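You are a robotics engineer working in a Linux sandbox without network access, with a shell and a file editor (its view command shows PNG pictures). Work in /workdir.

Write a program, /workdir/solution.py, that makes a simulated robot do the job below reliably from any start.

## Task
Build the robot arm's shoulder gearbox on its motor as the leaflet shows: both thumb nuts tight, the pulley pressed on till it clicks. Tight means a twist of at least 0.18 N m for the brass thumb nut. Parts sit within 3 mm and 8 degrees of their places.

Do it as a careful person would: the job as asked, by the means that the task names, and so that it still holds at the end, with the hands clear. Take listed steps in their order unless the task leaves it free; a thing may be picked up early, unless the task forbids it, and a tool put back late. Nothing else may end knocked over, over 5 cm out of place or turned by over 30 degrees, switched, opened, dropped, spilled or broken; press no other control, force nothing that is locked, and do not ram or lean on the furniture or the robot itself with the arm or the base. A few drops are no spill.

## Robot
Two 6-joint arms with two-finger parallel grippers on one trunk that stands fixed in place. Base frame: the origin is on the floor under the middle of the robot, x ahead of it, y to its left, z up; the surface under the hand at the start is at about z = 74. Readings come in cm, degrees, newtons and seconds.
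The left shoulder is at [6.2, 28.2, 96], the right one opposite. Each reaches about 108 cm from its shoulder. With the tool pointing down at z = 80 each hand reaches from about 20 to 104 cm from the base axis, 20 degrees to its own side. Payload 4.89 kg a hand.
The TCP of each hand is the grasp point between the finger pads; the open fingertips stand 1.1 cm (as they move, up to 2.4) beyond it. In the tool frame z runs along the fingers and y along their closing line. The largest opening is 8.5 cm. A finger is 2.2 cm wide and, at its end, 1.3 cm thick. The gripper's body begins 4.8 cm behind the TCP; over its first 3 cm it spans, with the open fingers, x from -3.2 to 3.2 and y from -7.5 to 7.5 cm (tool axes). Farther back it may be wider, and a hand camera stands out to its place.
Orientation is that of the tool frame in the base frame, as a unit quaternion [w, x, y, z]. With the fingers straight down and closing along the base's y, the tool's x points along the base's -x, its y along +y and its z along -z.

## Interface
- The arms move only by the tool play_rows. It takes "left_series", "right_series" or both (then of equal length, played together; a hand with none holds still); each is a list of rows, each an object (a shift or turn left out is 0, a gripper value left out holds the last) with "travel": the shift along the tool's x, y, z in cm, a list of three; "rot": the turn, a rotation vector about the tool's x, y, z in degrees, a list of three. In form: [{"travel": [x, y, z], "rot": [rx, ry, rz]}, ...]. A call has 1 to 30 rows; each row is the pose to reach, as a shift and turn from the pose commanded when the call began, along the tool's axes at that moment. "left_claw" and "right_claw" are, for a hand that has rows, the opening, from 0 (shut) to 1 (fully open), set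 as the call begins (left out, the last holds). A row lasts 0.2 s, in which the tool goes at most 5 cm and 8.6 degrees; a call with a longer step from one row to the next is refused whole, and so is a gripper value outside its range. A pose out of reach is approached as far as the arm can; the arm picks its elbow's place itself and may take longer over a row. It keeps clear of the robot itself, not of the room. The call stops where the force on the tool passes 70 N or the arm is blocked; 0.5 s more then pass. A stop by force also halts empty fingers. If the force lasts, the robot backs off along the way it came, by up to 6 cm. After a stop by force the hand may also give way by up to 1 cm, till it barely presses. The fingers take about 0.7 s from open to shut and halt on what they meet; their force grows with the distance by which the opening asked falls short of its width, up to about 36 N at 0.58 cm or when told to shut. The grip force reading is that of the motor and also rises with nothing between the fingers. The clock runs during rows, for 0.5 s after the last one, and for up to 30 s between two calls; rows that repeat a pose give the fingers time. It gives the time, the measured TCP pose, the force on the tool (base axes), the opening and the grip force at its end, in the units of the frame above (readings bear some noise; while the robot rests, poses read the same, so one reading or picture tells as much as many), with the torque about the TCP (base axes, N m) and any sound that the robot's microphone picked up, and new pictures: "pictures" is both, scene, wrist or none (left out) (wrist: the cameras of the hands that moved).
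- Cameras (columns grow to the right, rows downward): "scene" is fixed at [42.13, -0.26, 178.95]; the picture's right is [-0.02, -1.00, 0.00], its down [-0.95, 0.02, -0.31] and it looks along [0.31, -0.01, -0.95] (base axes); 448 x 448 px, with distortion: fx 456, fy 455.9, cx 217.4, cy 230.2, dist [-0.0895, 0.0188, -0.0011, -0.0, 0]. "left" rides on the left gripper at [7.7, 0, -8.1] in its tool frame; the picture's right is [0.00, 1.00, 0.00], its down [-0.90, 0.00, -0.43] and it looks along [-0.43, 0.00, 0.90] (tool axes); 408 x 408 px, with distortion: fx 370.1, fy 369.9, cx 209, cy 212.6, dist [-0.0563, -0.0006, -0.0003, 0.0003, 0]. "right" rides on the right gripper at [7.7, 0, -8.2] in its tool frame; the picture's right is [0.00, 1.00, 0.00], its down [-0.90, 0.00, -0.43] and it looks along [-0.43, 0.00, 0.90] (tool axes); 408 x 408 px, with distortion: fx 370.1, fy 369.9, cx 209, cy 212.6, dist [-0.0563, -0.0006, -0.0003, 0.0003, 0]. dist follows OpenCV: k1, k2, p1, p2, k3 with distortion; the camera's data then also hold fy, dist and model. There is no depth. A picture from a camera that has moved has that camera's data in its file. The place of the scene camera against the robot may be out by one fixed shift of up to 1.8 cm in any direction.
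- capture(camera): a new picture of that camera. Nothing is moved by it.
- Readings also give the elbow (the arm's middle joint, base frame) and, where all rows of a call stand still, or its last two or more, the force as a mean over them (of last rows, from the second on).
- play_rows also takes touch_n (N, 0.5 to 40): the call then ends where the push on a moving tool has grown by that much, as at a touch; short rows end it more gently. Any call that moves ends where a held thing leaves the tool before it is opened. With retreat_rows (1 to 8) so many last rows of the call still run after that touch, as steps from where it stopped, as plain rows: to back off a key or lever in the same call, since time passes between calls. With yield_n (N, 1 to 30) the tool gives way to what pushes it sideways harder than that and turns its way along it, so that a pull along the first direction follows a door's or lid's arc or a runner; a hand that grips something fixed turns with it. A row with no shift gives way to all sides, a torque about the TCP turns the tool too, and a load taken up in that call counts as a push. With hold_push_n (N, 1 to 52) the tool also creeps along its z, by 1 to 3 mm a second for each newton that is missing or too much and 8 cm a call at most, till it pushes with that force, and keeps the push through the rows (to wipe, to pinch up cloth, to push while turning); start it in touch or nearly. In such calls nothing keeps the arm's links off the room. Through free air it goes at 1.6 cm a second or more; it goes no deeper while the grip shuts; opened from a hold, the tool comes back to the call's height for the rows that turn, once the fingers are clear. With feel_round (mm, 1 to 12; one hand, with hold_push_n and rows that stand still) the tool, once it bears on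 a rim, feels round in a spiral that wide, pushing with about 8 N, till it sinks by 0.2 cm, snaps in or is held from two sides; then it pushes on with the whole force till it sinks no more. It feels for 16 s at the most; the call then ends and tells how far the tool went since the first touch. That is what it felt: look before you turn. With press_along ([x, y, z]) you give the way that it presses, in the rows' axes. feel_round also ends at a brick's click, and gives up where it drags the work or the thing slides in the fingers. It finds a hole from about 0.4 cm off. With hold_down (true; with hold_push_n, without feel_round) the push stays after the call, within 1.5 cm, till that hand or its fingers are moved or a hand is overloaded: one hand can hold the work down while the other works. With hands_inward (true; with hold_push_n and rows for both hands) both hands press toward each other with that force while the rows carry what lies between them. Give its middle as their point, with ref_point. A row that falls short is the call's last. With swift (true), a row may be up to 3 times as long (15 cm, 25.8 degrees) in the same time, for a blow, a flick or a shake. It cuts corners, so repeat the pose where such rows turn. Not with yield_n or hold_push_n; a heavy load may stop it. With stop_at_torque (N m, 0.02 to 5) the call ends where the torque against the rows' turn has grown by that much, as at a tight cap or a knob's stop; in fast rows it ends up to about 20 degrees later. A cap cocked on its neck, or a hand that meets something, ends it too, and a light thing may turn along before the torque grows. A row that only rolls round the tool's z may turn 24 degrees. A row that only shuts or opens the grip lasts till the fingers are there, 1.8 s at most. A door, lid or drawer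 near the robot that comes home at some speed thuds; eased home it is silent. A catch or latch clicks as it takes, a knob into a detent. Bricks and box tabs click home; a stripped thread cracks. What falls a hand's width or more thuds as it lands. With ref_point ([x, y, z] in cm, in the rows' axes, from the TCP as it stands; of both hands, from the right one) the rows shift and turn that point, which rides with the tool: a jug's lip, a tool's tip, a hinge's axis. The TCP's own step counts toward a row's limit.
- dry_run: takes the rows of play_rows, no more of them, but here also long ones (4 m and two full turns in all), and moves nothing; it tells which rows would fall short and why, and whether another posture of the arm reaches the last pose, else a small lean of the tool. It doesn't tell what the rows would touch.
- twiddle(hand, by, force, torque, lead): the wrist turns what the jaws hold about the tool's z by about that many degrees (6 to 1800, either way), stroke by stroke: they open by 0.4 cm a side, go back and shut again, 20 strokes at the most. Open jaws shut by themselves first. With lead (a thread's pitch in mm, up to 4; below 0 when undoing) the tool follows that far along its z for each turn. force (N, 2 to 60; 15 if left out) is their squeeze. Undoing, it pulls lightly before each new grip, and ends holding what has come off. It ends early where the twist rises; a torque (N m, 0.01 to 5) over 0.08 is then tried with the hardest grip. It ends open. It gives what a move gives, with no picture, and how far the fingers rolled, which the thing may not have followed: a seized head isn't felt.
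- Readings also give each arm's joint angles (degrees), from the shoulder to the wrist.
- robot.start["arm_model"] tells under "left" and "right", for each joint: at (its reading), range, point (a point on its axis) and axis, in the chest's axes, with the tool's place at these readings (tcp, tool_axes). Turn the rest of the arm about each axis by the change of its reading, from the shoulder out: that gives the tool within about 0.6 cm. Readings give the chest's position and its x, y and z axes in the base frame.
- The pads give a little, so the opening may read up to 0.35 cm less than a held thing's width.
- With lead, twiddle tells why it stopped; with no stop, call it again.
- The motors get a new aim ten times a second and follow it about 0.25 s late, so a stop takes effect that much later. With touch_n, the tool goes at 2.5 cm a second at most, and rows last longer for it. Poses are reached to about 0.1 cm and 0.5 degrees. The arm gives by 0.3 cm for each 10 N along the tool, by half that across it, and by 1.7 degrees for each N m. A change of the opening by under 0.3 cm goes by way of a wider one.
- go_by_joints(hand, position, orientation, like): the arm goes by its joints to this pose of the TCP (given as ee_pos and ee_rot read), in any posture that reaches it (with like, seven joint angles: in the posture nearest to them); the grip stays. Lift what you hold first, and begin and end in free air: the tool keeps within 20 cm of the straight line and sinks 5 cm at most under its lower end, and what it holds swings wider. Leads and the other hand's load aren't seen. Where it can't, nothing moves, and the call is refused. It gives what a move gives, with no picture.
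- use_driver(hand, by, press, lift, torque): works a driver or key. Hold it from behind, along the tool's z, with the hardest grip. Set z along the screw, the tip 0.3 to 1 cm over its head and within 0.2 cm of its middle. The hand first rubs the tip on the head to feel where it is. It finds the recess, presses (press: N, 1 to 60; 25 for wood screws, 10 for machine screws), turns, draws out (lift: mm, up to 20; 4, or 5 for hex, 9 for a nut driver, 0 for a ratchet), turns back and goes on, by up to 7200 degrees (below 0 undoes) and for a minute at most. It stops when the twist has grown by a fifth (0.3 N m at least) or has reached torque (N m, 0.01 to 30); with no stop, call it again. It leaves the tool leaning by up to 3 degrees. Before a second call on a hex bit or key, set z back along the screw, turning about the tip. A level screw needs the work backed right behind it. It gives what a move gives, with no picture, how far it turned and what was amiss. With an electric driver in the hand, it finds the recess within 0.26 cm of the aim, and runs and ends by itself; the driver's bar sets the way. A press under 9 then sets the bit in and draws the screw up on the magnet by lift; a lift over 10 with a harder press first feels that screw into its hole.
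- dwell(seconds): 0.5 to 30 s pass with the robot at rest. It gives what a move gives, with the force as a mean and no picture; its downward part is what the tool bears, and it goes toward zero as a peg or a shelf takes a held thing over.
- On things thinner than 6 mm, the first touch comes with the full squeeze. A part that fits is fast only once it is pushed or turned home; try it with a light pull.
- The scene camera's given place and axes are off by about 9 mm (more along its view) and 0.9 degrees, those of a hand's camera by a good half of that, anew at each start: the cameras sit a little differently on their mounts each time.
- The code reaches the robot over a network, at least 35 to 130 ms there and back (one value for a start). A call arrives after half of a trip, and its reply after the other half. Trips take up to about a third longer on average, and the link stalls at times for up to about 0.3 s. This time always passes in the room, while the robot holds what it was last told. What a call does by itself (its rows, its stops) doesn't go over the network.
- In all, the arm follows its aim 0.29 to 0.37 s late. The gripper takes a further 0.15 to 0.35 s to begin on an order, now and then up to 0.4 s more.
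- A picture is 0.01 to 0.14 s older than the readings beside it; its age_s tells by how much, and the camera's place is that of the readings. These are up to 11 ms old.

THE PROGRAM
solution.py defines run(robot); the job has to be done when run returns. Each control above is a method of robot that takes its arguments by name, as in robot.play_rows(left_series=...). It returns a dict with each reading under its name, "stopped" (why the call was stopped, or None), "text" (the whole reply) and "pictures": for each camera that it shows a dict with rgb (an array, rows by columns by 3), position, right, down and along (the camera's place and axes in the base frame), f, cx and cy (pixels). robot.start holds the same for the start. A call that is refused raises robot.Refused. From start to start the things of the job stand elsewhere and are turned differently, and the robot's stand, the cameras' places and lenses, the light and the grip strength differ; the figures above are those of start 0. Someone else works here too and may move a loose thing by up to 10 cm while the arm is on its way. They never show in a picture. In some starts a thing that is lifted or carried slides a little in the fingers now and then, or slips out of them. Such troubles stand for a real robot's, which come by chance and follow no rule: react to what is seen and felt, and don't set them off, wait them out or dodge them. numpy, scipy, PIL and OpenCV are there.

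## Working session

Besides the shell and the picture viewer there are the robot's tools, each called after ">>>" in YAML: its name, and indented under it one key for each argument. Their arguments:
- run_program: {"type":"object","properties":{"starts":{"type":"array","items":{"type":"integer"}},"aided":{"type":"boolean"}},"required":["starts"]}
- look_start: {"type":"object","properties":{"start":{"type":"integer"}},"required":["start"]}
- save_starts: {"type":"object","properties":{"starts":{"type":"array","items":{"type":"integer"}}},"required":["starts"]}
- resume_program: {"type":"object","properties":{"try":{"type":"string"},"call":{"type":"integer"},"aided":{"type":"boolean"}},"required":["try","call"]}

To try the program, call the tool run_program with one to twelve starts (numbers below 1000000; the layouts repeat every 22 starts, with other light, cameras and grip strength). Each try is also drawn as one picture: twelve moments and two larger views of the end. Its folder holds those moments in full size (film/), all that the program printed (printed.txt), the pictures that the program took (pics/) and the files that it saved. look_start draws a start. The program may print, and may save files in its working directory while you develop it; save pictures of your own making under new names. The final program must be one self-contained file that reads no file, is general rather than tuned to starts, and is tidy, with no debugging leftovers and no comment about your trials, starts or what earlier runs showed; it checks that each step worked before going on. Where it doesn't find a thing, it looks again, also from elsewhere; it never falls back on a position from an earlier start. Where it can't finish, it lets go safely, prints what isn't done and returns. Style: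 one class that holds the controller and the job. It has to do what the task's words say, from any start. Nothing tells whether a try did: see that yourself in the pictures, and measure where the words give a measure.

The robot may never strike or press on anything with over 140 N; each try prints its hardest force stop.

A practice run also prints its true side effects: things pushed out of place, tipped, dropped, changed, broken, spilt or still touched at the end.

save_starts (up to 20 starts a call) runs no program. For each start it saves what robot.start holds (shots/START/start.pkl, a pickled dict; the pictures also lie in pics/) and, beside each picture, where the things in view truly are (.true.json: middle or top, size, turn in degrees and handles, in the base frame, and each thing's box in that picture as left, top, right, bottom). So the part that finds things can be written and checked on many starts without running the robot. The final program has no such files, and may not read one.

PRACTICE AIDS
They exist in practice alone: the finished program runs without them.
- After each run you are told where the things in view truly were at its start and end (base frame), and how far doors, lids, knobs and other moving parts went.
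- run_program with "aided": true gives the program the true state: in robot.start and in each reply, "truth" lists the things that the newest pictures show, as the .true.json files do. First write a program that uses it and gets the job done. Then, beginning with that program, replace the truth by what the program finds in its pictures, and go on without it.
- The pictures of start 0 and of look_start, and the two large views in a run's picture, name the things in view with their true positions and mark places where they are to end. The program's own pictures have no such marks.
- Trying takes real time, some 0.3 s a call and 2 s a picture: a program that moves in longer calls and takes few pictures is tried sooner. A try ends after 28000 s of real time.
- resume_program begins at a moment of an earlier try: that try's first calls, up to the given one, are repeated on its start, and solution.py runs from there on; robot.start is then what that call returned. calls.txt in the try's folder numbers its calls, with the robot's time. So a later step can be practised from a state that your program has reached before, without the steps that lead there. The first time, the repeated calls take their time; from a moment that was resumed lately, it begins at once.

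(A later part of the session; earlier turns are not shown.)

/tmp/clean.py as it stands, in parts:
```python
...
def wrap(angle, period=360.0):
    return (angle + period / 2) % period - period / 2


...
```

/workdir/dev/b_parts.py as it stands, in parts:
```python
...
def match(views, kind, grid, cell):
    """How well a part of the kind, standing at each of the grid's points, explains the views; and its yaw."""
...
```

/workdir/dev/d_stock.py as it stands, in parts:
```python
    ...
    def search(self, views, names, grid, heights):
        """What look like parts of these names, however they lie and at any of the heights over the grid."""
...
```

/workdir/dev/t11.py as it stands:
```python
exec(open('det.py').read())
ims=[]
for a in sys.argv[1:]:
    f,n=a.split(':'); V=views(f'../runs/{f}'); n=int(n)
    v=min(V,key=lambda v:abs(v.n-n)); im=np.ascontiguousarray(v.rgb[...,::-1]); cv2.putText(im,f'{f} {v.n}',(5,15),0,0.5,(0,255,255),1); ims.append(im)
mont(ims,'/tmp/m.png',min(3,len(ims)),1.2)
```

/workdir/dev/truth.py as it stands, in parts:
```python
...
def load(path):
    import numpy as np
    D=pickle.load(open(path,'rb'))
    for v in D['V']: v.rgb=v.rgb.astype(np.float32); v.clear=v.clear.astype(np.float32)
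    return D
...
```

```bash
cd /workdir/dev; python t11.py 047_start320:673 047_start320:710 047_start320:745 047_start315:497 047_start315:542 047_start315:563; grep -h "in hand.*cover" ../runs/0{29,30,31,34,36,45,47}_start*/out.txt | awk '{gsub(/[\[\]]/," "); if ($7>85) print $11, $12,$13, $8,$9}' | awk '{y=$1%180; if(y<0)y+=180; printf "%.1f(%s,%s) ", y-90,$2,$3}'
```

```text
-0.2(0.66,0.46) -0.6(0.75,0.4) -0.6(0.68,0.49) -0.9(0.65,0.39) -0.3(0.84,0.45) 0.4(0.77,0.5) 0.2(0.85,0.54) 0.5(0.77,0.41) 0.6(0.58,0.38) 0.1(0.59,0.49) -0.7(0.66,0.41) 0.2(0.67,0.45) 0.4(0.81,0.46) -0.4(0.78,0.53) -0.5(0.79,0.42) 0.4(0.65,0.42) -0.9(0.85,0.54) 0.7(0.73,0.4) 1.1(0.82,0.54) 0.5(0.78,0.54) -1.0(0.74,0.54) -0.6(0.66,0.49) 0.1(0.81,0.54) 0.3(0.75,0.42) 0.3(0.57,0.51) 0.3(0.77,0.41) -0.3(0.59,0.45) -0.5(0.69,0.44) 0.3(0.76,0.6) 0.2(0.72,0.44) -0.2(0.77,0.55) -0.9(0.84,0.55) -0.2(0.62,0.41) -0.1(0.57,0.45) 0.1(0.56,0.42) -0.1(0.7,0.45) -0.3(0.75,0.46) -0.0(0.65,0.57) -0.7(0.69,0.44) -0.1(0.6,0.54) -0.2(0.6,0.25) -0.1(0.83,0.6) -0.9(0.65,0.47) 0.7(0.83,0.54) 0.8(0.74,0.33) -0.2(0.82,0.56) -0.4(0.6,0.51) 0.8(0.74,0.54) 0.0(0.75,0.6) -0.1(0.72,0.47) 4.2(0.65,0.45) 0.8(0.67,0.4) 0.0(0.74,0.26) -0.0(0.7,0.54) -0.1(0.87,0.55) 0.0(0.76,0.44) -0.3(0.7,0.51) -0.1(0.57,0.31) 0.2(0.57,0.42) -0.1(0.67,0.38) 0.2(0.62,0.44) 0.8(0.7,0.49) 0.4(0.83,0.53) 5.5(0.66,0.21) -0.5(0.7,0.53) -0.5(0.7,0.55) -0.0(0.73,0.46) 0.7(0.75,0.41) 0.0(0.71,0.47) -0.7(0.69,0.53) 0.5(0.83,0.5) -0.1(0.72,0.45) 0.2(0.69,0.31) 0.3(0.82,0.54) 0.0(0.78,0.56) -0.5(0.81,0.5) -0.5(0.57,0.23) 0.3(0.65,0.38) 0.5(0.77,0.56) -0.2(0.8,0.6) 2.9(0.75,0.55) -0.3(0.75,0.41) -0.7(0.67,0.59) 0.1(0.71,0.54) -0.2(0.66,0.6) -0.0(0.68,0.54) -0.7(0.66,0.56) -0.3(0.69,0.54) -0.3(0.67,0.61) -0.0(0.7,0.54) 0.7(0.52,0.41) 0.7(0.81,0.53) -0.3(0.81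,0.5) 
```

View /tmp/m.png

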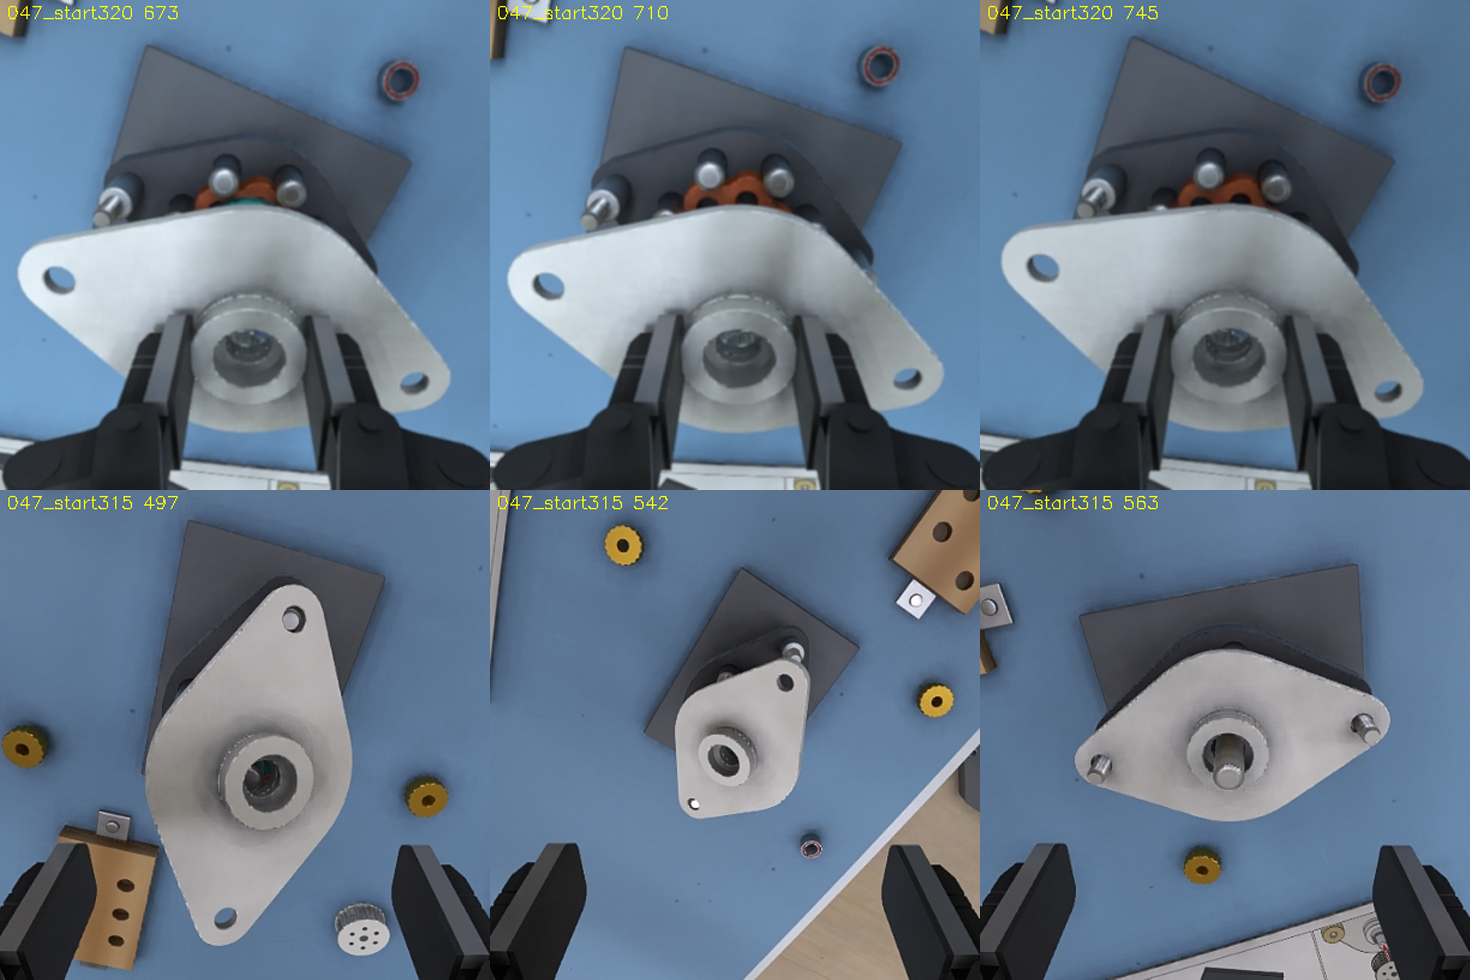

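```bash
cd /workdir/dev; export OMP_NUM_THREADS=1; cat > t45.py <<'EOF'
import glob,re,collections,numpy as np
# per lowering: kind, the touches and feels before it
R=collections.defaultdict(list)
for r in ('029','030','031','034','036','045','047'):
  for d in sorted(glob.glob(f'../runs/{r}_start*')):
    ev=[];kind=None;n=0
    for l in open(d+'/out.txt'):
        if l.startswith('FITTED'): n=int(l.split()[2])
        m=re.match(r'in hand \d+ (\w+)',l)
        if m: kind=m[1]+('2' if m[1]=='bearing' and n>5 else ''); ev=[]
        m=re.match(r'\s+#\d+ .*?(touch_n\': 8|touch_n\': 6|feel_round\': \d).*pos=\[(.*?)\] F=\[(.*?)\].*?(first touch: \[(.*?)\])?',l)
        if m:
            w=re.search(r'first touch: \[(.*?)\]',l)
            ev.append(('T%.2f'%float(m[2].split(',')[2])) if 'touch' in m[1] else 'F'+m[1][-1]+'('+(w[1].replace(' ','') if w else '')+')')
        if l.startswith('lowered') or 'did not go' in l:
            R[kind].append((d[8:],ev,re.sub(r'\s+',' ',l.strip())[:60])); ev=[]
for k,v in R.items():
    f=[x for x in v if any(e[0]=='F' for e in x[1])]
    print('==',k,len(v),'felt',len(f),'failed',sum('did not' in x[2] for x in v))
    if k in('cover',): [print('   ',*x) for x in f if '320' not in x[0]]
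    elif k=='bearing2': [print('   ',*x) for x in f[::3]]
    else: [print('   ',*x) for x in f if sum(e[0]=='F' for e in x[1])>1]
EOF
python t45.py | cut -c1-230; tail -12 ../runs/047_start321/out.txt | cut -c1-200
```

```text
== bearing 83 felt 0 failed 0
== disc 83 felt 10 failed 0
    047_start315 ['T83.82', 'F2(-0.11,0.2,-0.79)', 'T83.16', 'F3(-0.21,0.11,-0.53)'] lowered 138 disc [-0.13 0.14 -0.08] [-0.6 0.6 0.5] [-60.36 -
== pin 582 felt 19 failed 0
    029_start121 ['T84.55', 'F2(-0.08,0.0,-0.08)', 'F3(-0.07,0.07,-0.28)'] lowered 259 pin [-0.02 0.02 -0.03] [-1.3 -3.2 8.3] [28.6 0.0
    031_start223 ['T86.53', 'F2(0.04,0.06,-0.41)', 'T86.00', 'F3(-0.08,-0.3,-1.79)'] lowered 236 pin [ 0.01 -0.52 -0.17] [ 0.8 -0.4 1.2] [90.08 0
    036_start246 ['F2(-0.19,0.06,-1.23)', 'T85.09', 'F3(0.04,-0.06,-0.91)'] lowered 301 pin [ 0.02 0.03 -0.07] [-0.5 -0.3 1.3] [30.02 -0
    045_start249 ['F2(0.07,-0.05,-0.55)', 'T85.76', 'F3(0.06,-0.52,-1.7)'] lowered 189 pin [ 0.02 -0.69 -0.23] [ 0.1 -0.8 0.5] [90. 0.1
== rotor 86 felt 9 failed 3
    029_start111 ['T86.13', 'F2(0.04,0.05,0.0)', 'T86.12', 'F3(-0.21,0.08,0.02)', 'T86.10', 'F4(-0.19,0.05,0.02)'] Trouble: the rotor did not go into its seat.
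    030_start122 ['T86.24', 'F2(-0.06,0.04,0.0)', 'T86.23', 'F3(-0.15,-0.02,0.02)', 'F4(-0.16,0.01,0.02)'] Trouble: the rotor did not go into its seat.
    036_start244 ['T88.44', 'F2(0.24,0.06,-0.77)', 'T87.62', 'F3(0.18,0.04,-0.13)', 'T87.45', 'F4(0.08,0.05,-0.2)'] Trouble: the rotor did not go into its seat.
== cover 94 felt 13 failed 13
    029_start120 ['T87.85', 'F2(-0.18,-0.19,-0.83)', 'F3(-0.17,-0.12,-0.09)', 'F4(-0.41,-0.07,-0.04)'] Trouble: the cover did not go into its seat.
    036_start240 ['T87.77', 'F2(-0.04,0.17,-0.02)', 'T87.73', 'F3(-0.02,-0.26,-0.01)', 'T87.73', 'F4(0.13,0.06,-0.01)'] Trouble: the cover did not go into its seat.
    045_start1039 ['T88.06', 'F2(0.44,0.3,-0.91)', 'T87.55', 'F3(0.37,0.3,-0.49)', 'T87.41', 'F4(-0.18,-0.06,-1.27)'] lowered 496 cover [-0.09 -0.02 0.09] [-0.4 0.9 0.6] [18.17 2
== nut 159 felt 2 failed 0
== bearing2 82 felt 12 failed 2
    029_start116 ['T87.10', 'F2(-0.11,0.07,0.01)'] lowered 528 bearing [-0.05 0.09 0.08] [ 1.9 -0.5 1.6] [-20.1
    030_start141 ['T87.20', 'F2(-0.02,0.02,0.0)'] lowered 716 bearing [0.01 0.07 0.19] [0.5 0. 0.9] [-10.56 -0
    034_start243 ['T86.86', 'F2(-0.17,0.01,0.01)', 'T86.88', 'F3(0.06,-0.04,0.01)', 'T86.87', 'F4(-0.12,-0.05,0.02)'] Trouble: the bearing did not go into its seat.
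    047_start312 ['T87.26', 'F2(-0.21,0.06,-0.4)'] lowered 569 bearing [-0.16 0.06 0.08] [-0.6 -2.5 8.4] [-17.2
== pulley 81 felt 3 failed 0
pick 1530 3779.2 pulley [67.37 -0.04 73.98] right 0 [20.  0.  0.] 3.75
in hand 1537 pulley [67.37 -0.02 73.97] [ 0.03 -0.    0.  ] 41.23 0.62 0.58
gripped 1538 4.17 [ 0.05 -0.    2.69] 23.6
in hand 1540 pulley [80.94  0.27 88.28] [0.04 0.   0.  ] 30.34 0.43 0.46
   #1547 t=3807.3 play_rows r {'touch_n': 8.0} pos=[81.01, 0.01, 87.86] F=[-0.7, 0.0, 1.4] w=4.17 | heard: snap stopped in row 3 (right hand): TOUCH
lowered 1547 pulley [-0.01 -0.01  0.01] [-0.7  0.   1.4] [ 8.95 -0.21 -0.25]
   #1548 t=3809.2 play_rows r {'hold_push_n': 12.0} pos=[81.03, 0.01, 87.86] F=[-1.8, -1.7, 11.1] w=4.17 | 
release 1548 pulley [81.   -0.01 85.17]
inspect 1553 pulley [80.98  0.01 85.16] [ 0.04 -0.03  0.  ] 30.34 0.72 0.73
FITTED pulley 15 3815.9
The gearbox is built: both nuts are tight and the pulley has clicked.
DONE 3821.3 1555
```

```bash
cd /workdir/dev; export OMP_NUM_THREADS=1; cat > t46.py <<'EOF'
exec(open('det.py').read())
from multiprocessing import Pool
def one(d):
    L=[l for l in open(d+'/out.txt')]
    N={int(l.split()[2]):l for l in L if l.startswith('in hand') and ('cover' in l or 'disc' in l)}
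    out=[]
    for name in sorted(glob.glob(d+'/views*.pkl')):
        f=open(name,'rb')
        while True:
            try: v=pickle.load(f)
            except EOFError: break
            if v.n in N:
                m=re.match(r'in hand (\d+) ([a-z ]+) \[(.*?)\] \[(.*?)\] (\S+) (\S+) (\S+)',N[v.n]); h=v.state['held']; F=v.tool@h.frame
                out.append((d[8:],v.n,m[2],float(m[3].split()[2])>78,wrap(float(m[5])-np.degrees(np.arctan2(F[1,0],F[0,0])),60.),float(m[6]),float(m[7])))
    return out
D=[d for r in ('030','031','034','036','045','047') for d in sorted(glob.glob(f'../runs/{r}_start*'))]
with Pool(2) as P: A=sum(P.map(one,D),[])
for k in ('cover','disc'):
    a=[x for x in A if x[2]==k]
    print(k,'taken',np.sort([x[4] for x in a if not x[3]]).round(1)); print('carried',np.sort([x[4] for x in a if x[3]]).round(1))
    print('diff',np.sort([y[4]-x[4] for x,y in zip(a,a[1:]) if y[3] and not x[3] and x[0]==y[0]]).round(1))
EOF
python t46.py
```

```text
cover taken [-0.5 -0.4 -0.4 -0.4 -0.3 -0.3 -0.3 -0.3 -0.3 -0.3 -0.3 -0.3 -0.3 -0.3 -0.2 -0.2 -0.2 -0.2 -0.2 -0.2 -0.2 -0.2 -0.2 -0.2 -0.2 -0.2 -0.2 -0.2 -0.2 -0.2 -0.1 -0.1 -0.1 -0.1 -0.1 -0.1 -0.1 -0.1 -0.1
 -0.1 -0.1 -0.1 -0.1 -0.1 -0.1 -0.1 -0.1 -0.1 -0.1 -0.1 -0.1 -0.  -0.  -0.  -0.  -0.  -0.   0.   0.   0.   0.   0.   0.   0.   0.   0.   0.   0.1  0.1  0.1  0.1  0.1  0.1  0.1  0.1  0.1  0.1  0.2
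  0.3  0.3  0.3  0.4  0.5]
carried [-0.7 -0.7 -0.7 -0.6 -0.6 -0.6 -0.6 -0.5 -0.4 -0.4 -0.4 -0.4 -0.4 -0.3 -0.3 -0.3 -0.3 -0.3 -0.3 -0.3 -0.2 -0.2 -0.2 -0.2 -0.1 -0.1 -0.1 -0.1 -0.1 -0.1 -0.1 -0.1 -0.1 -0.1 -0.1 -0.  -0.  -0.  -0.
 -0.  -0.   0.   0.   0.   0.1  0.1  0.1  0.1  0.1  0.1  0.1  0.1  0.1  0.1  0.1  0.1  0.1  0.2  0.2  0.3  0.3  0.3  0.3  0.3  0.3  0.4  0.4  0.4  0.4  0.4  0.5  0.5  0.6  0.6  0.7  0.7  0.8  3.4
  4.2  5.2]
diff [-0.6 -0.5 -0.5 -0.5 -0.4 -0.4 -0.4 -0.3 -0.3 -0.3 -0.2 -0.2 -0.2 -0.2 -0.2 -0.2 -0.1 -0.1 -0.1 -0.1 -0.1 -0.1 -0.1 -0.  -0.   0.   0.   0.   0.   0.   0.   0.   0.   0.   0.   0.   0.   0.   0.1
  0.1  0.1  0.1  0.1  0.1  0.1  0.1  0.1  0.1  0.1  0.1  0.1  0.2  0.2  0.2  0.2  0.2  0.2  0.2  0.2  0.3  0.3  0.3  0.3  0.3  0.3  0.4  0.4  0.4  0.4  0.4  0.4  0.5  0.5  0.5  0.7  0.8  1.   3.5
  4.4  5.3]
disc taken [-0.6 -0.4 -0.4 -0.3 -0.3 -0.3 -0.3 -0.3 -0.3 -0.2 -0.2 -0.2 -0.1 -0.1 -0.1 -0.1 -0.1 -0.1 -0.1 -0.1 -0.1 -0.  -0.  -0.  -0.  -0.  -0.  -0.  -0.  -0.  -0.  -0.  -0.   0.   0.   0.   0.   0.   0.
  0.   0.1  0.1  0.1  0.1  0.1  0.1  0.1  0.1  0.1  0.1  0.1  0.1  0.1  0.1  0.1  0.1  0.1  0.1  0.1  0.2  0.2  0.2  0.2  0.3  0.3  0.3  0.4  0.4  0.5  0.5  0.5  0.6  0.6]
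carried [-0.8 -0.8 -0.7 -0.5 -0.4 -0.4 -0.3 -0.3 -0.3 -0.2 -0.2 -0.2 -0.1 -0.1 -0.1 -0.1 -0.1 -0.1 -0.1 -0.  -0.  -0.  -0.  -0.  -0.  -0.  -0.   0.   0.   0.   0.   0.   0.   0.   0.1  0.1  0.1  0.1  0.1
  0.1  0.1  0.1  0.1  0.1  0.1  0.1  0.1  0.1  0.1  0.1  0.1  0.2  0.2  0.2  0.2  0.3  0.3  0.3  0.3  0.3  0.3  0.3  0.3  0.4  0.4  0.4  0.5  0.5  0.6  0.7  0.7]
diff [-0.9 -0.8 -0.3 -0.2 -0.2 -0.1 -0.1 -0.1 -0.1 -0.1 -0.1 -0.1 -0.1 -0.1 -0.1 -0.1 -0.  -0.  -0.  -0.  -0.  -0.  -0.   0.   0.   0.   0.   0.   0.   0.   0.   0.   0.   0.   0.   0.   0.   0.1  0.1
  0.1  0.1  0.1  0.1  0.1  0.1  0.1  0.1  0.1  0.1  0.1  0.1  0.1  0.1  0.1  0.1  0.1  0.1  0.1  0.1  0.1  0.1  0.1  0.1  0.1  0.2  0.2  0.2  0.2  0.2  0.2  0.3]
```

```bash
cd /workdir/dev; ls; wc -l a_head.py b_parts.py c_class.py d_stock.py e_job.py; cat e_job.py
```

```text
W0.pkl
a_head.py
b_parts.py
base.py
build.sh
c_class.py
cal1.py
cams.npy
col.py
collect.py
core.py
d_stock.py
det.py
digest.py
drops.py
e_job.py
edit.py
geo.py
geo2.py
geo3.py
good1
good2
good3
good4
harness.py
mock.py
mont.py
motors.pkl
old
old2
old3
old4
old5
p1.py
p2.py
p3.py
p4.py
rot.py
sv.py
t1.py
t10.py
t11.py
t12.py
t13.py
t14.py
t15.py
t16.py
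t17.py
t18.py
t19.py
t2.py
t20.py
t21.py
t22.py
t23.py
t24.py
t25.py
t26.py
t27.py
t28.py
t29.py
t3.py
t30.py
t31.py
t32.py
t33.py
t34.py
t35.py
t36.py
t37.py
t38.py
t39.py
t4.py
t40.py
t41.py
t42.py
t43.py
t44.py
t45.py
t46.py
t5.py
t6.py
t7.py
t8.py
t9.py
truth.py
vis.py
x1.py
x10.py
x11.py
x12.py
x13.py
x14.py
x15.py
x2.py
x3.py
x4.py
x5.py
x6.py
x7.py
x8.py
x9.py
  147 a_head.py
  369 b_parts.py
  308 c_class.py
  233 d_stock.py
  484 e_job.py
 1541 total

    # -------------------------------------------------------------- planning

    def obstacles(self, but=None):
        """Points on everything that a hand must keep clear of, and that it could not rise past."""
        return np.concatenate([self.fixtures, placed(UNDER_PLATE, self.motor)] + self.pieces(but))

    def room(self, hand, position, axes, boxes, points):
        """How far the hand and the wrist keep from the points and from the table."""
        joint, normal, _ = self.wrist(hand, position, axes)
        aside = normal * (WRIST_SIDE if hand == "left" else -WRIST_SIDE)
        housings = np.array([position - TOOL_LENGTH * axes[:, 2], joint, joint + aside / 2, joint + aside])
        slopes = np.array([axes[2, 0], -abs(axes[2, 1]), axes[2, 2]])
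        lowest = position[2] + (boxes[1:] * slopes).min(1).sum(1).min()
        return min(clearance(points, position, axes, boxes), lowest - self.table_z - 0.5,
                   cdist(housings, points).min(initial=99.0) - WRIST_RADIUS,
                   housings[:, 2].min() - self.table_z - WRIST_RADIUS - 1.0)

    def best_pose(self, hands, poses, width, gap, points, rise=4.0):
        """Of the hands and the poses in their reach, the choice that keeps farthest from the points, or None."""
        boxes, choices = hand_boxes(width + gap, width), []
        points = points[np.linalg.norm((points - poses[0][0])[:, :2], axis=1) < 45.0]
        for hand, (index, (position, axes)) in product(hands, enumerate(poses)):
            across = max(0.0, position[1] * (-1.0 if hand == "left" else 1.0))
            if across < 25.0 and self.reaches(hand, position, axes) and self.reaches(hand, position + rise * UP, axes):
                if self.room(hand, position, axes, boxes, points[::12]) <= 0.1:
                    continue
                room = self.room(hand, position, axes, boxes, points)
                yaw, lean, _ = self.angles(hand, position, axes)
                cost = abs(yaw - self.bearing_of(hand, position)) / 600 + abs(lean) / 60 + across / 60 - min(room, 1.0)
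                choices.append(Record(hand=hand, index=index, position=position, axes=axes, yaw=yaw, room=room,
                                      cost=cost + 0.1 * (hand != self.working), opening=width + gap))
        return min((choice for choice in choices if choice.room > 0.1), key=lambda choice: choice.cost, default=None)

    def plan_grip(self, part, fitters, ranks=None):
        """The best way to take a part, or None. A grip of rank 0 serves to fit the part or to tip it;
        any other only to bring it to a better place."""
        spec = PARTS[part.kind]
        body, plate = body_of(part), placed(UNDER_PLATE, self.motor)
        if body[:, 2].max() < self.motor.place[2] and any(covers(plate, point) for point in body):
            return None
        if spec.tilt:
            half = (spec.tilt - PARTS[spec.then].tilt) / 2
            ways = [(HANDS, spec, (half + 5.0, 5.0 - half), (spec.back,)), (HANDS, spec, (0.0,), (0.0,))]
        else:
            ways = [(fitters.hands, spec, leans, (0.0,)) for leans in ((fitters.lean,), LEANS[:3])]
        holds = [spec, BY_ITS_ENDS] if part.kind == "lying pin" else [spec]
        ways += [(HANDS, hold, leans, (0.0,)) for leans in ((0.0,), LEANS) for hold in holds]
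        ways += [(HANDS, hold, LEANS, (hold.slack, -hold.slack)) for hold in holds]
        for rank, (hands, hold, leans, shifts) in enumerate(ways[:ranks]):
            sides = np.arange(0.0, 360.0, 10.0)
            if hold.across is not None:
                period = min(hold.period, 180) if rank else hold.period
                sides = part.yaw + hold.across - 90.0 + np.arange(0.0, 360.0, period)
            poses = [grip_pose(hold, part.place + polar(shift, side), side + 180.0 * (lean < 0), lean)
                     for lean, side, shift in product(leans, sides, shifts)]
            grip = self.best_pose(hands, poses, hold.width, 2.0 if hold is BY_ITS_ENDS else 1.0, self.obstacles(part))
            if grip:
                grip.part, grip.hold, grip.rank = part, hold, rank
                return grip
        return None

    def fitters(self, kind, seat):
        """The hands that can hold a part of the kind in its seat, and the lean that they need for it."""
        spec = PARTS[kind]
        for lean, rise in ((0.0, 7.0), (0.0, 1.0), (-10.0, 4.0), (-20.0, 4.0)):
            poses = [grip_pose(spec, seat, yaw, lean) for yaw in np.arange(0.0, 360.0, 10.0)]
            hands = [hand for hand in HANDS if self.best_pose([hand], poses, spec.width, 1.0, self.obstacles(), rise)]
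            if hands:
                return Record(hands=hands, lean=lean)
        raise Unfinished(f"the seat of the {kind} is out of reach")

    def best_turn(self, place, yaws, rise):
        """Of these turns of the held part at the place, the one that leaves the hand the most room, or None."""
        poses = [self.holding(place, yaw) for yaw in yaws]
        choice = self.best_pose([self.held.hand], poses, self.held.width, 0.7, self.obstacles(), rise)
        return choice and yaws[choice.index]

    def free_spot(self, fitters):
        """A place on the table, and a turn, at which the held part can be set down for the fitters."""
        kind, yaws = self.held.kind, np.arange(0.0, 360.0, 15.0)
        outline = np.concatenate([share * np.concatenate(PARTS[kind].body) for share in (1.0, 0.7, 0.35)])
        outlines = np.array([outline @ turn("z", yaw).T for yaw in yaws])
        others = cKDTree(self.obstacles()[:, :2])
        spots = self.table.grid[::10, ::10][self.table.inside[::10, ::10] > 4.0]
        room = others.query(spots[:, :2])[0] - PARTS[kind].radius
        spots = spots[np.argsort(0.03 * cdist(spots, [self.foot(), self.motor.place]).sum(1) - np.minimum(room, 5.0))]
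        for ranks, lean in ((1, 0.0), (2, -20.0)):
            for spot in spots:
                if not any(self.reaches(hand, spot + 8.0 * UP, attitude(self.bearing_of(hand, spot), lean))
                           for hand in fitters.hands):
                    continue
                points = spot + outlines
                free = np.minimum(others.query(points[..., :2])[0], self.inside(points) - 1.0).min(1) > 1.0
                yaw = self.best_turn(spot, yaws[free], 4.0) if free.any() else None
                if yaw is not None and self.plan_grip(Record(kind=kind, place=spot, yaw=yaw), fitters, ranks):
                    return spot, yaw
        raise Unfinished(f"there is no free spot for the {kind}")

    # -------------------------------------------------------------- handling

    def set_opening(self, hand, opening):
        self.play(hand, [self.aim[hand]], opening=opening)

    def reach_down(self, grip, above):
        """Comes down on a planned pose from this far above it. Tells how far over it a touch stopped the hand."""
        hand, start = grip.hand, grip.position + above * UP
        self.use(hand)
        self.travel(hand, np.r_[start[:2], max(start[2], self.aim[hand][0][2])], grip.axes,
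                    self.cruise if grip.axes[2, 2] > -0.99 else 0.0, opening=grip.opening)
        self.set_opening(hand, grip.opening)
        self.move(hand, start, grip.axes, step=2.5)
        if (self.move(hand, grip.position + 0.4 * UP, grip.axes, step=0.5, touch_n=4.0)
                and self.creep(hand, grip.position, grip.axes)):
            return 0.0
        self.move(hand, self.aim[hand][0] + 0.2 * UP, grip.axes)
        return max(self.aim[hand][0][2] - grip.position[2], 0.1)

    def pick(self, grip):
        """Takes a part that was just located. One that is to be tipped counts as its next kind from then on."""
        hand, part, spec = grip.hand, grip.part, PARTS[grip.part.kind]
        short = self.reach_down(grip, height_of(part.kind) - grip.hold.grip + (0.8 if part.exact else 2.0))
        if short < 1.5:
            self.set_opening(hand, 0.0)
        if abs(self.opening(hand) - grip.hold.width) > 0.4:
            self.set_opening(hand, grip.opening)
            self.setbacks.append(part.place)
            raise Mishap(f"the fingers missed the {part.kind}")
        tcp, axes = self.pose(hand)
        kind, foot, frame = part.kind, part.place, turn("z", part.yaw)
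        if spec.tilt and grip.rank == 0:
            side = turn("z", np.degrees(np.arctan2(-axes[1, 2], -axes[0, 2])))
            kind, frame = spec.then, side @ turn("y", spec.tilt - PARTS[spec.then].tilt)
            foot = part.place + side @ spec.foot - frame @ PARTS[kind].foot
        self.held = Record(kind=kind, hand=hand, width=self.opening(hand), frame=axes.T @ frame,
                           offset=axes.T @ (foot - tcp) * [1.0, 0.0, 1.0],
                           ready=part.exact and not (short or spec.tilt or grip.rank))
        if self.held.ready:
            self.held.as_taken = self.sight_held()
        self.forget(part)
        if not self.move(hand, self.aim[hand][0] + 2.0 * UP, step=0.5, touch_n=15.0):
            self.release()
            self.setbacks.append(part.place)
            raise Mishap(f"the {part.kind} is stuck")

    def drag(self, part):
        """Draws a part that can't be taken toward open space, with the shut fingertips on its top."""
        spec, points = PARTS[part.kind], self.obstacles(part)
        self.setbacks.append(part.place)
        body = body_of(part)
        walls = cKDTree(points[points[:, 2] > part.place[2] + 0.3, :2])

        def space(shift):
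            way = body + np.linspace(0.2, 1.0, 5)[:, None, None] * shift
            return np.log(np.clip(np.minimum(walls.query(way[..., :2])[0], self.inside(way)).min(1), 0.05, 3.0)).sum()

        top = body[body[:, 2] > body[:, 2].max() - 0.15].mean(0)
        outward = np.degrees(np.arctan2(*(top - self.motor.place)[1::-1]))
        spots = top - 0.3 * UP + polar([0.0, spec.slack, -spec.slack], part.yaw if spec.across == 90.0 else outward)
        # A part that can roll is drawn mainly along its axis.
        shifts = polar(1.0, np.arange(0.0, 360.0, 15.0)) * [4.0, 2.0 if spec.across == 90.0 else 4.0, 0.0]
        shifts = sorted(shifts @ turn("z", part.yaw).T, key=space, reverse=True)[:4]
        for (step, sides), shift in product(((30.0, [0.0]), (15.0, [0.0, -20.0, 20.0, -38.0, 38.0])), shifts):
            poses = [touch_pose(*way) for way in product(spots, np.arange(0.0, 360.0, step), LEANS, sides)]
            for old in self.blocked:
                poses = [(position, axes) for position, axes in poses
                         if np.linalg.norm(position - old.position) > 3.0 or np.trace(axes.T @ old.axes) < 2.7]
            touch = self.best_pose(HANDS, poses, 0.0, 0.0, np.r_[points, points - shift / 2, points - shift])
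            if touch:
                if self.reach_down(touch, 2.0) > 0.9:
                    self.blocked.append(touch)
                self.push(touch.hand, 3.0, 16, shift)
                self.move(touch.hand, self.aim[touch.hand][0] + 2.5 * UP, step=0.5)
                part.place = part.place + 0.7 * shift
                return
        raise Mishap(f"the {part.kind} can't be got at")

    def holding(self, place, yaw):
        """The tool's pose in which the held part stands upright at the place, turned by the yaw."""
        axes = turn("z", yaw) @ self.held.frame.T
        return place - axes @ self.held.offset, axes

    def foot(self):
        """Where the held part's foot is."""
        position, axes = self.pose(self.held.hand)
        return position + axes @ self.held.offset

    def sight_held(self):
        """What the camera sees of the held part, with its shift along the tool's axes from where it should be."""
        view = sort_colours(self.look(self.held.hand))
        seen = sight(view, self.held.kind, self.foot(), 0.7)
        seen.shift = (seen.place - self.foot()) @ view.tool
        return seen

    def check_grip(self):
        """Looks whether the held part has slid in the fingers. Once in a step, that calls for a new grip;
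        after that, the part is felt into its seat."""
        before, seen = self.held.as_taken, self.sight_held()
        plain = seen.score > 0.75 * before.score and min(seen.share, before.share) > 0.25
        if plain and np.linalg.norm(seen.shift - before.shift) > 0.25 and not self.slid:
            self.slid = True
            raise Mishap(f"the {self.held.kind} slid in the fingers")

    def release(self):
        """Lets the held part go and draws the fingers up past it."""
        held, self.held = self.held, None
        self.set_opening(held.hand, held.width + 0.7)
        rise = height_of(held.kind) - PARTS[held.kind].grip + 1.2
        self.move(held.hand, self.aim[held.hand][0] + rise * UP, step=0.8)

    def convey(self, place, yaw):
        """Brings the held part to the place, no higher than it and the hand need to pass over things."""
        held, hand = self.held, self.held.hand
        start, goal = self.aim[hand], self.holding(place, yaw)
        body = held.offset + np.concatenate(PARTS[held.kind].body) @ held.frame.T
        points, boxes = self.obstacles(), hand_boxes(held.width)
        way, floors = [start] + self.line(hand, start, goal, CARRY_STEP), []
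        for position, axes in way:
            part = position + body @ axes.T
            under = points[cKDTree(part[:, :2]).query(points[:, :2])[0] < 2.0, 2].max(initial=self.table_z)
            z = position[2] + under + 1.0 + PARTS[held.kind].slide - part[:, 2].min()
            while z < self.cruise and self.room(hand, np.r_[position[:2], z - 1.0], axes, boxes, points) < 0.5:
                z += 0.5
            floors.append(min(z, self.cruise))
        floors[0], floors[-1] = max(floors[0], start[0][2]), max(floors[-1], goal[0][2])
        track = [position[:2] for position, _ in way]
        heights = np.max(floors - 1.5 * np.maximum(cdist(track, track) - 1.0, 0.0), axis=1)
        way = [start] + [(np.r_[position[:2], z], axes) for (position, axes), z in zip(way, heights)] + [goal]
        self.play(hand, [pose for leg in zip(way, way[1:]) for pose in self.line(hand, *leg, 1.2 * CARRY_STEP)])

    def put_aside(self, fitters):
        """Sets the held part down on a free spot, by touch."""
        held = self.held
        spot, yaw = self.free_spot(fitters)
        self.convey(spot + (2.0 + PARTS[held.kind].slide) * UP, yaw)
        if self.move(held.hand, *self.holding(spot + 0.9 * UP, yaw), step=0.3, touch_n=3.0):
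            self.creep(held.hand, *self.holding(spot - 1.6 * UP, yaw), touch=3.0)
        self.set_down = Record(kind=held.kind, place=np.r_[self.foot()[:2], self.table_z], yaw=yaw)
        self.parts.append(self.set_down)
        self.release()

    def choose(self, kind, fitters):
        """The part of the kind to take next, and a grip for it if there is one. What lies on something goes first."""
        def preference(pair):
            part, grip = pair
            ease = (part.kind != kind, grip.rank, grip.cost) if grip else (2,)
            return (-round(part.place[2] - self.table_z), *ease)

        pairs = [(part, self.plan_grip(part, fitters)) for part in self.parts if family(part.kind) == kind]
        if not pairs:
            raise Mishap(f"no {kind} is to be found")
        return min(pairs, key=preference)

    def fetch(self, kind, fitters):
        """Takes a part of the kind upright with one of the fitters. Where it must, it first draws the part
        into the open, tips it, or brings it to them."""
        for _ in range(12):
            part = self.locate(*self.choose(kind, fitters))
            if not part:
                self.take_stock()
                continue
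            grip = self.plan_grip(part, fitters)
            if not grip or self.setbacks_at(part.place) % 3 == 2:
                self.drag(part)
                continue
            self.pick(grip)
            if self.held.ready:
                return
            self.put_aside(fitters)
        raise Mishap(f"no {kind} could be taken")

    def carry(self, place, yaw, above, period=10.0):
        """Brings the held part over its seat. Gives the turn that it then has."""
        hand = self.held.hand
        yaw = self.best_turn(place + 0.15 * UP, yaw + np.arange(0.0, 360.0, period), 0.0)
        if yaw is None:
            raise Mishap(f"the hand has no room at the seat of the {self.held.kind}")
        self.convey(place + (above + 1.5) * UP, yaw)
        self.check_grip()
        self.creep(hand, *self.holding(place + above * UP, yaw))
        return yaw

    def push(self, hand, force, rows=3, shift=(0.0, 0.0, 0.0), **options):
        """Pushes straight down with this force, and meanwhile moves by the shift."""
        frame = self.aim[hand][1]
        options[hand + "_series"] = [{"travel": (frame.T @ shift * (row + 1) / rows).tolist()} for row in range(rows)]
        self.call(self.robot.play_rows, hand, hold_push_n=force, press_along=(-frame[2]).tolist(), **options)

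    def lower(self, place, yaw, slack=0.2, force=12.0):
        """Lowers the held part till its foot is within the slack of the place; on a rim it feels for the way in."""
        hand = self.held.hand
        for width in (2.0, 3.0, 4.0):
            self.creep(hand, *self.holding(place - 0.4 * UP, yaw), touch=min(force, 8.0))
            if self.foot()[2] - place[2] > slack:
                self.push(hand, force, feel_round=width)
            if self.foot()[2] - place[2] <= slack:
                return
            self.move(hand, *self.holding(np.r_[place[:2], self.foot()[2] + 0.4], yaw), step=0.3)
        raise Mishap(f"the {self.held.kind} did not go into its seat")

    def inspect(self, kind, seat):
        """Looks at a seat from above, from up to three sides. Gives the part as seen in it, or None."""
        hand = self.working
        position, heading = np.r_[seat[:2], self.motor.place[2] + SHAFT_TOP + 6.0], self.bearing_of(hand, seat)
        for yaw in (self.angles(hand, *self.aim[hand])[0], heading + 50.0, heading - 50.0):
            self.travel(hand, position, attitude(yaw), position[2], opening=FULL_OPENING)
            seen = sight(sort_colours(self.look(hand)), kind, seat, 0.8)
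            if seen.score > 0.7 * PARTS[kind].least and np.linalg.norm(seen.place - seat) < 0.25:
                return seen
        return None

    def withdraw(self):
        """After a mishap: feels whether the working hand still holds its part, draws it up, and parks the other."""
        hand, held, self.held = self.working, self.held, None
        if held and self.opening(hand) < 0.4:
            self.set_opening(hand, held.width)
        elif held and self.opening(hand) < held.width + 0.4:
            self.held, held.width = held, self.opening(hand)
        position = self.aim[hand][0]
        self.move(hand, position + 2.0 * UP, step=0.5)
        if not self.held:
            self.move(hand, np.r_[position[:2], max(position[2] + 2.0, self.cruise)])
        self.use(hand)

    def recover(self, kind, seat, fitters):
        """Makes ready for another try: sets down what the hand still holds, or else looks over the table again.
        Gives the part if it has dropped into its seat and needs no fastening."""
        self.withdraw()
        if self.held:
            self.put_aside(fitters)
            return None
        seen = kind not in ("nut", "pulley") and self.inspect(kind, seat)
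        if not seen:
            self.take_stock()
        return seen

    # ------------------------------------------------------------------- job

    def fit(self, kind, seat, insert):
        """One step of the leaflet: fetches a part, lets insert put it into its seat, and checks it there."""
        fitters, trouble = self.fitters(kind, self.last_hold(kind, seat)), None
        self.slid = False
        for _ in range(10):
            try:
                seen = trouble and self.recover(kind, seat, fitters)
                if not seen:
                    self.fetch(kind, fitters)
                    insert(seat)
                    self.release()
                    seen = self.inspect(kind, seat)
                if not seen:
                    raise Mishap(f"the {kind} is not seen in its seat")
                self.fitted.append(Record(kind=kind, place=seat, yaw=seen.yaw))
                return
            except Mishap as mishap:
                print(f"Trouble: {mishap}.")
                trouble = mishap
        raise Unfinished(str(trouble))

    def last_hold(self, kind, seat):
        """The lowest place of a part at which the fingers still have room: the cover's boss stops them short."""
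        return seat + 0.6 * UP * (kind == "bearing" and seat[2] > self.motor.place[2] + COVER_TOP)

    def insert_cam_bearing(self, seat):
        """The bearing goes over the motor's shaft first, and then aside onto the cam."""
        between = (seat + self.motor.place) / 2
        yaw = self.carry(between, 0.0, CAM_TIP + 0.3)
        self.creep(self.held.hand, *self.holding(between + (CAM_TIP - 0.4) * UP, yaw))
        self.lower(seat, yaw)

    def insert_disc(self, seat):
        self.lower(seat, self.carry(seat, self.motor.yaw + 30.0, CAM_TIP + 0.3, 60.0))

    def insert_pin(self, seat):
        self.lower(seat, self.carry(seat, 0.0, 2.5))

    def insert_rotor(self, seat):
        """The rotor's drive pins go into the holes of the disc."""
        self.show_rotor()
        disc = next(part for part in self.fitted if part.kind == "disc")
        self.lower(seat, self.carry(seat, disc.yaw, 2.3, 60.0))

    def show_rotor(self):
        """Holds the rotor up to the other hand's camera, to learn how its drive pins are turned."""
        hand = self.held.hand
        other, side = ("right", 1.0) if hand == "left" else ("left", -1.0)
        place = np.array([self.shoulder[hand][0] + 64.0, 10.0 * side, self.table_z + 23.0])
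        relative = self.angles(hand, *self.holding(place, 0.0))[0]
        self.convey(place, -relative)
        position, axes = self.facing(other, place + 0.5 * UP, 19.0, 55.0 * side, -85.0)
        self.move(other, position - 8.0 * axes[:, 2] + 3.0 * UP, axes, opening=FULL_OPENING)
        self.move(other, position, axes)
        best = 0.0
        for extra in (0.0, 10.0, -10.0):
            self.move(hand, *self.holding(place, extra - relative))
            yaw, lead = find_drive_pins(self.look(other), self.foot())
            if lead > best:
                best, frame = lead, self.pose(hand)[1].T @ turn("z", yaw)
            if best > 1.08:
                break
        self.held.frame = frame
        self.move(other, position - 8.0 * axes[:, 2] + 3.0 * UP, axes)
        self.park(other)
        if best < 1.06:
            raise Mishap("the rotor's drive pins are not where they should be")

    def insert_cover(self, seat):
        self.lower(seat, self.carry(seat, self.motor.yaw, SHAFT_TOP - STANDOFF_TOP + 0.4, 180.0))

    def insert_nut(self, seat):
        """Sets the nut on its thread and turns it down till it is tight on the cover. A weak grip slips on it
        short of the first twist asked for, so the later ones lie nearer to the 0.18 N m that it needs."""
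        hand, left = self.held.hand, THREAD_LENGTH
        self.lower(seat + left * UP, self.carry(seat, 0.0, STUD_TOP - COVER_TOP + 0.4), 0.25, 6.0)
        for torque in NUT_TORQUES:
            turns = min(left / THREAD_PITCH + 1.0, 4.0)
            self.call(self.robot.twiddle, hand, hand=hand, by=360 * turns, lead=10 * THREAD_PITCH, torque=torque)
            left = max(left - self.now["fingers rolled"] / 360 * THREAD_PITCH, 0.0)
            if "torque asked for" in self.now["text"] and left < 0.25:
                return
            upright = attitude(self.angles(hand, *self.aim[hand])[0])
            self.creep(hand, seat + (left + self.held.offset[2]) * UP, upright)
        raise Mishap("the nut could not be tightened")

    def insert_top_bearing(self, seat):
        """The bearing goes down the rotor's shaft till the fingers meet the cover's boss, which is all but home."""
        yaw = self.carry(self.last_hold("bearing", seat), 0.0, SHAFT_TOP - BEARING_FOOT - 0.2)
        tips = np.array([[x, 0.0, fingertip(self.held.width)] for x in (-1.1, 1.1)])
        self.lower(self.on_motor(z=BOSS_TOP - ((tips - self.held.offset) @ self.held.frame)[:, 2].min()), yaw)

    def insert_pulley(self, seat):
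        """Presses the pulley onto the rotor's shaft till it clicks."""
        yaw = self.carry(seat, self.motor.yaw, SHAFT_TOP - PULLEY_FOOT + 0.4, 60.0)
        self.clicked = False
        self.lower(seat, yaw, 0.9, 8.0)
        for force in (12.0, 18.0, 24.0):
            self.push(self.held.hand, force, 6)
            if self.clicked:
                return
        raise Mishap("the pulley did not click")

    def build(self):
        """The steps of the leaflet, in their order."""
        self.calibrate(self.find_motor())
        self.take_stock()
        cam = self.on_motor(CAM_OFFSET)
        self.fit("bearing", cam, self.insert_cam_bearing)
        self.fit("disc", cam, self.insert_disc)
        disc = self.fitted[-1]
        for hole in (0, 3, 4, 1, 2, 5, 6):
            self.fit("pin", self.on_motor(RING_RADIUS, hole * 360 / 7, PIN_FOOT), self.insert_pin)
        disc.yaw = (self.inspect("disc", cam) or disc).yaw
        self.fit("rotor", self.on_motor(z=ROTOR_FOOT), self.insert_rotor)
        self.fit("cover", self.on_motor(z=STANDOFF_TOP), self.insert_cover)
        for angle in (0.0, 180.0):
            self.fit("nut", self.on_motor(STUD_RADIUS, angle, COVER_TOP), self.insert_nut)
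        self.fit("bearing", self.on_motor(z=BEARING_FOOT), self.insert_top_bearing)
        self.fit("pulley", self.on_motor(z=PULLEY_FOOT), self.insert_pulley)

    def give_up(self, trouble):
        """Tells what isn't done, and sets down what the hand still holds."""
        done = [part.kind for part in self.fitted]
        left = [f"{count - done.count(kind)} x {kind}" for kind, count in NEEDED.items() if done.count(kind) < count]
        print(f"The gearbox is not finished, because {trouble}. Not fitted: {', '.join(left)}.")
        self.withdraw()
        if self.held:
            self.put_aside(Record(hands=HANDS, lean=0.0))

    def run(self):
        """Does the job, or as much of it as it can, and takes the hands clear."""
        try:
            try:
                self.build()
                print("The gearbox is built: both nuts are tight and the pulley has clicked.")
            except Exception as trouble:  # whatever it is, the hands must end empty and clear
                self.give_up(trouble)
            for hand in HANDS:
                self.park(hand)
        except (Unfinished, Mishap) as trouble:
            print(f"The hands could not be taken clear, because {trouble}.")


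def run(robot):
    GearboxJob(robot).run()
```

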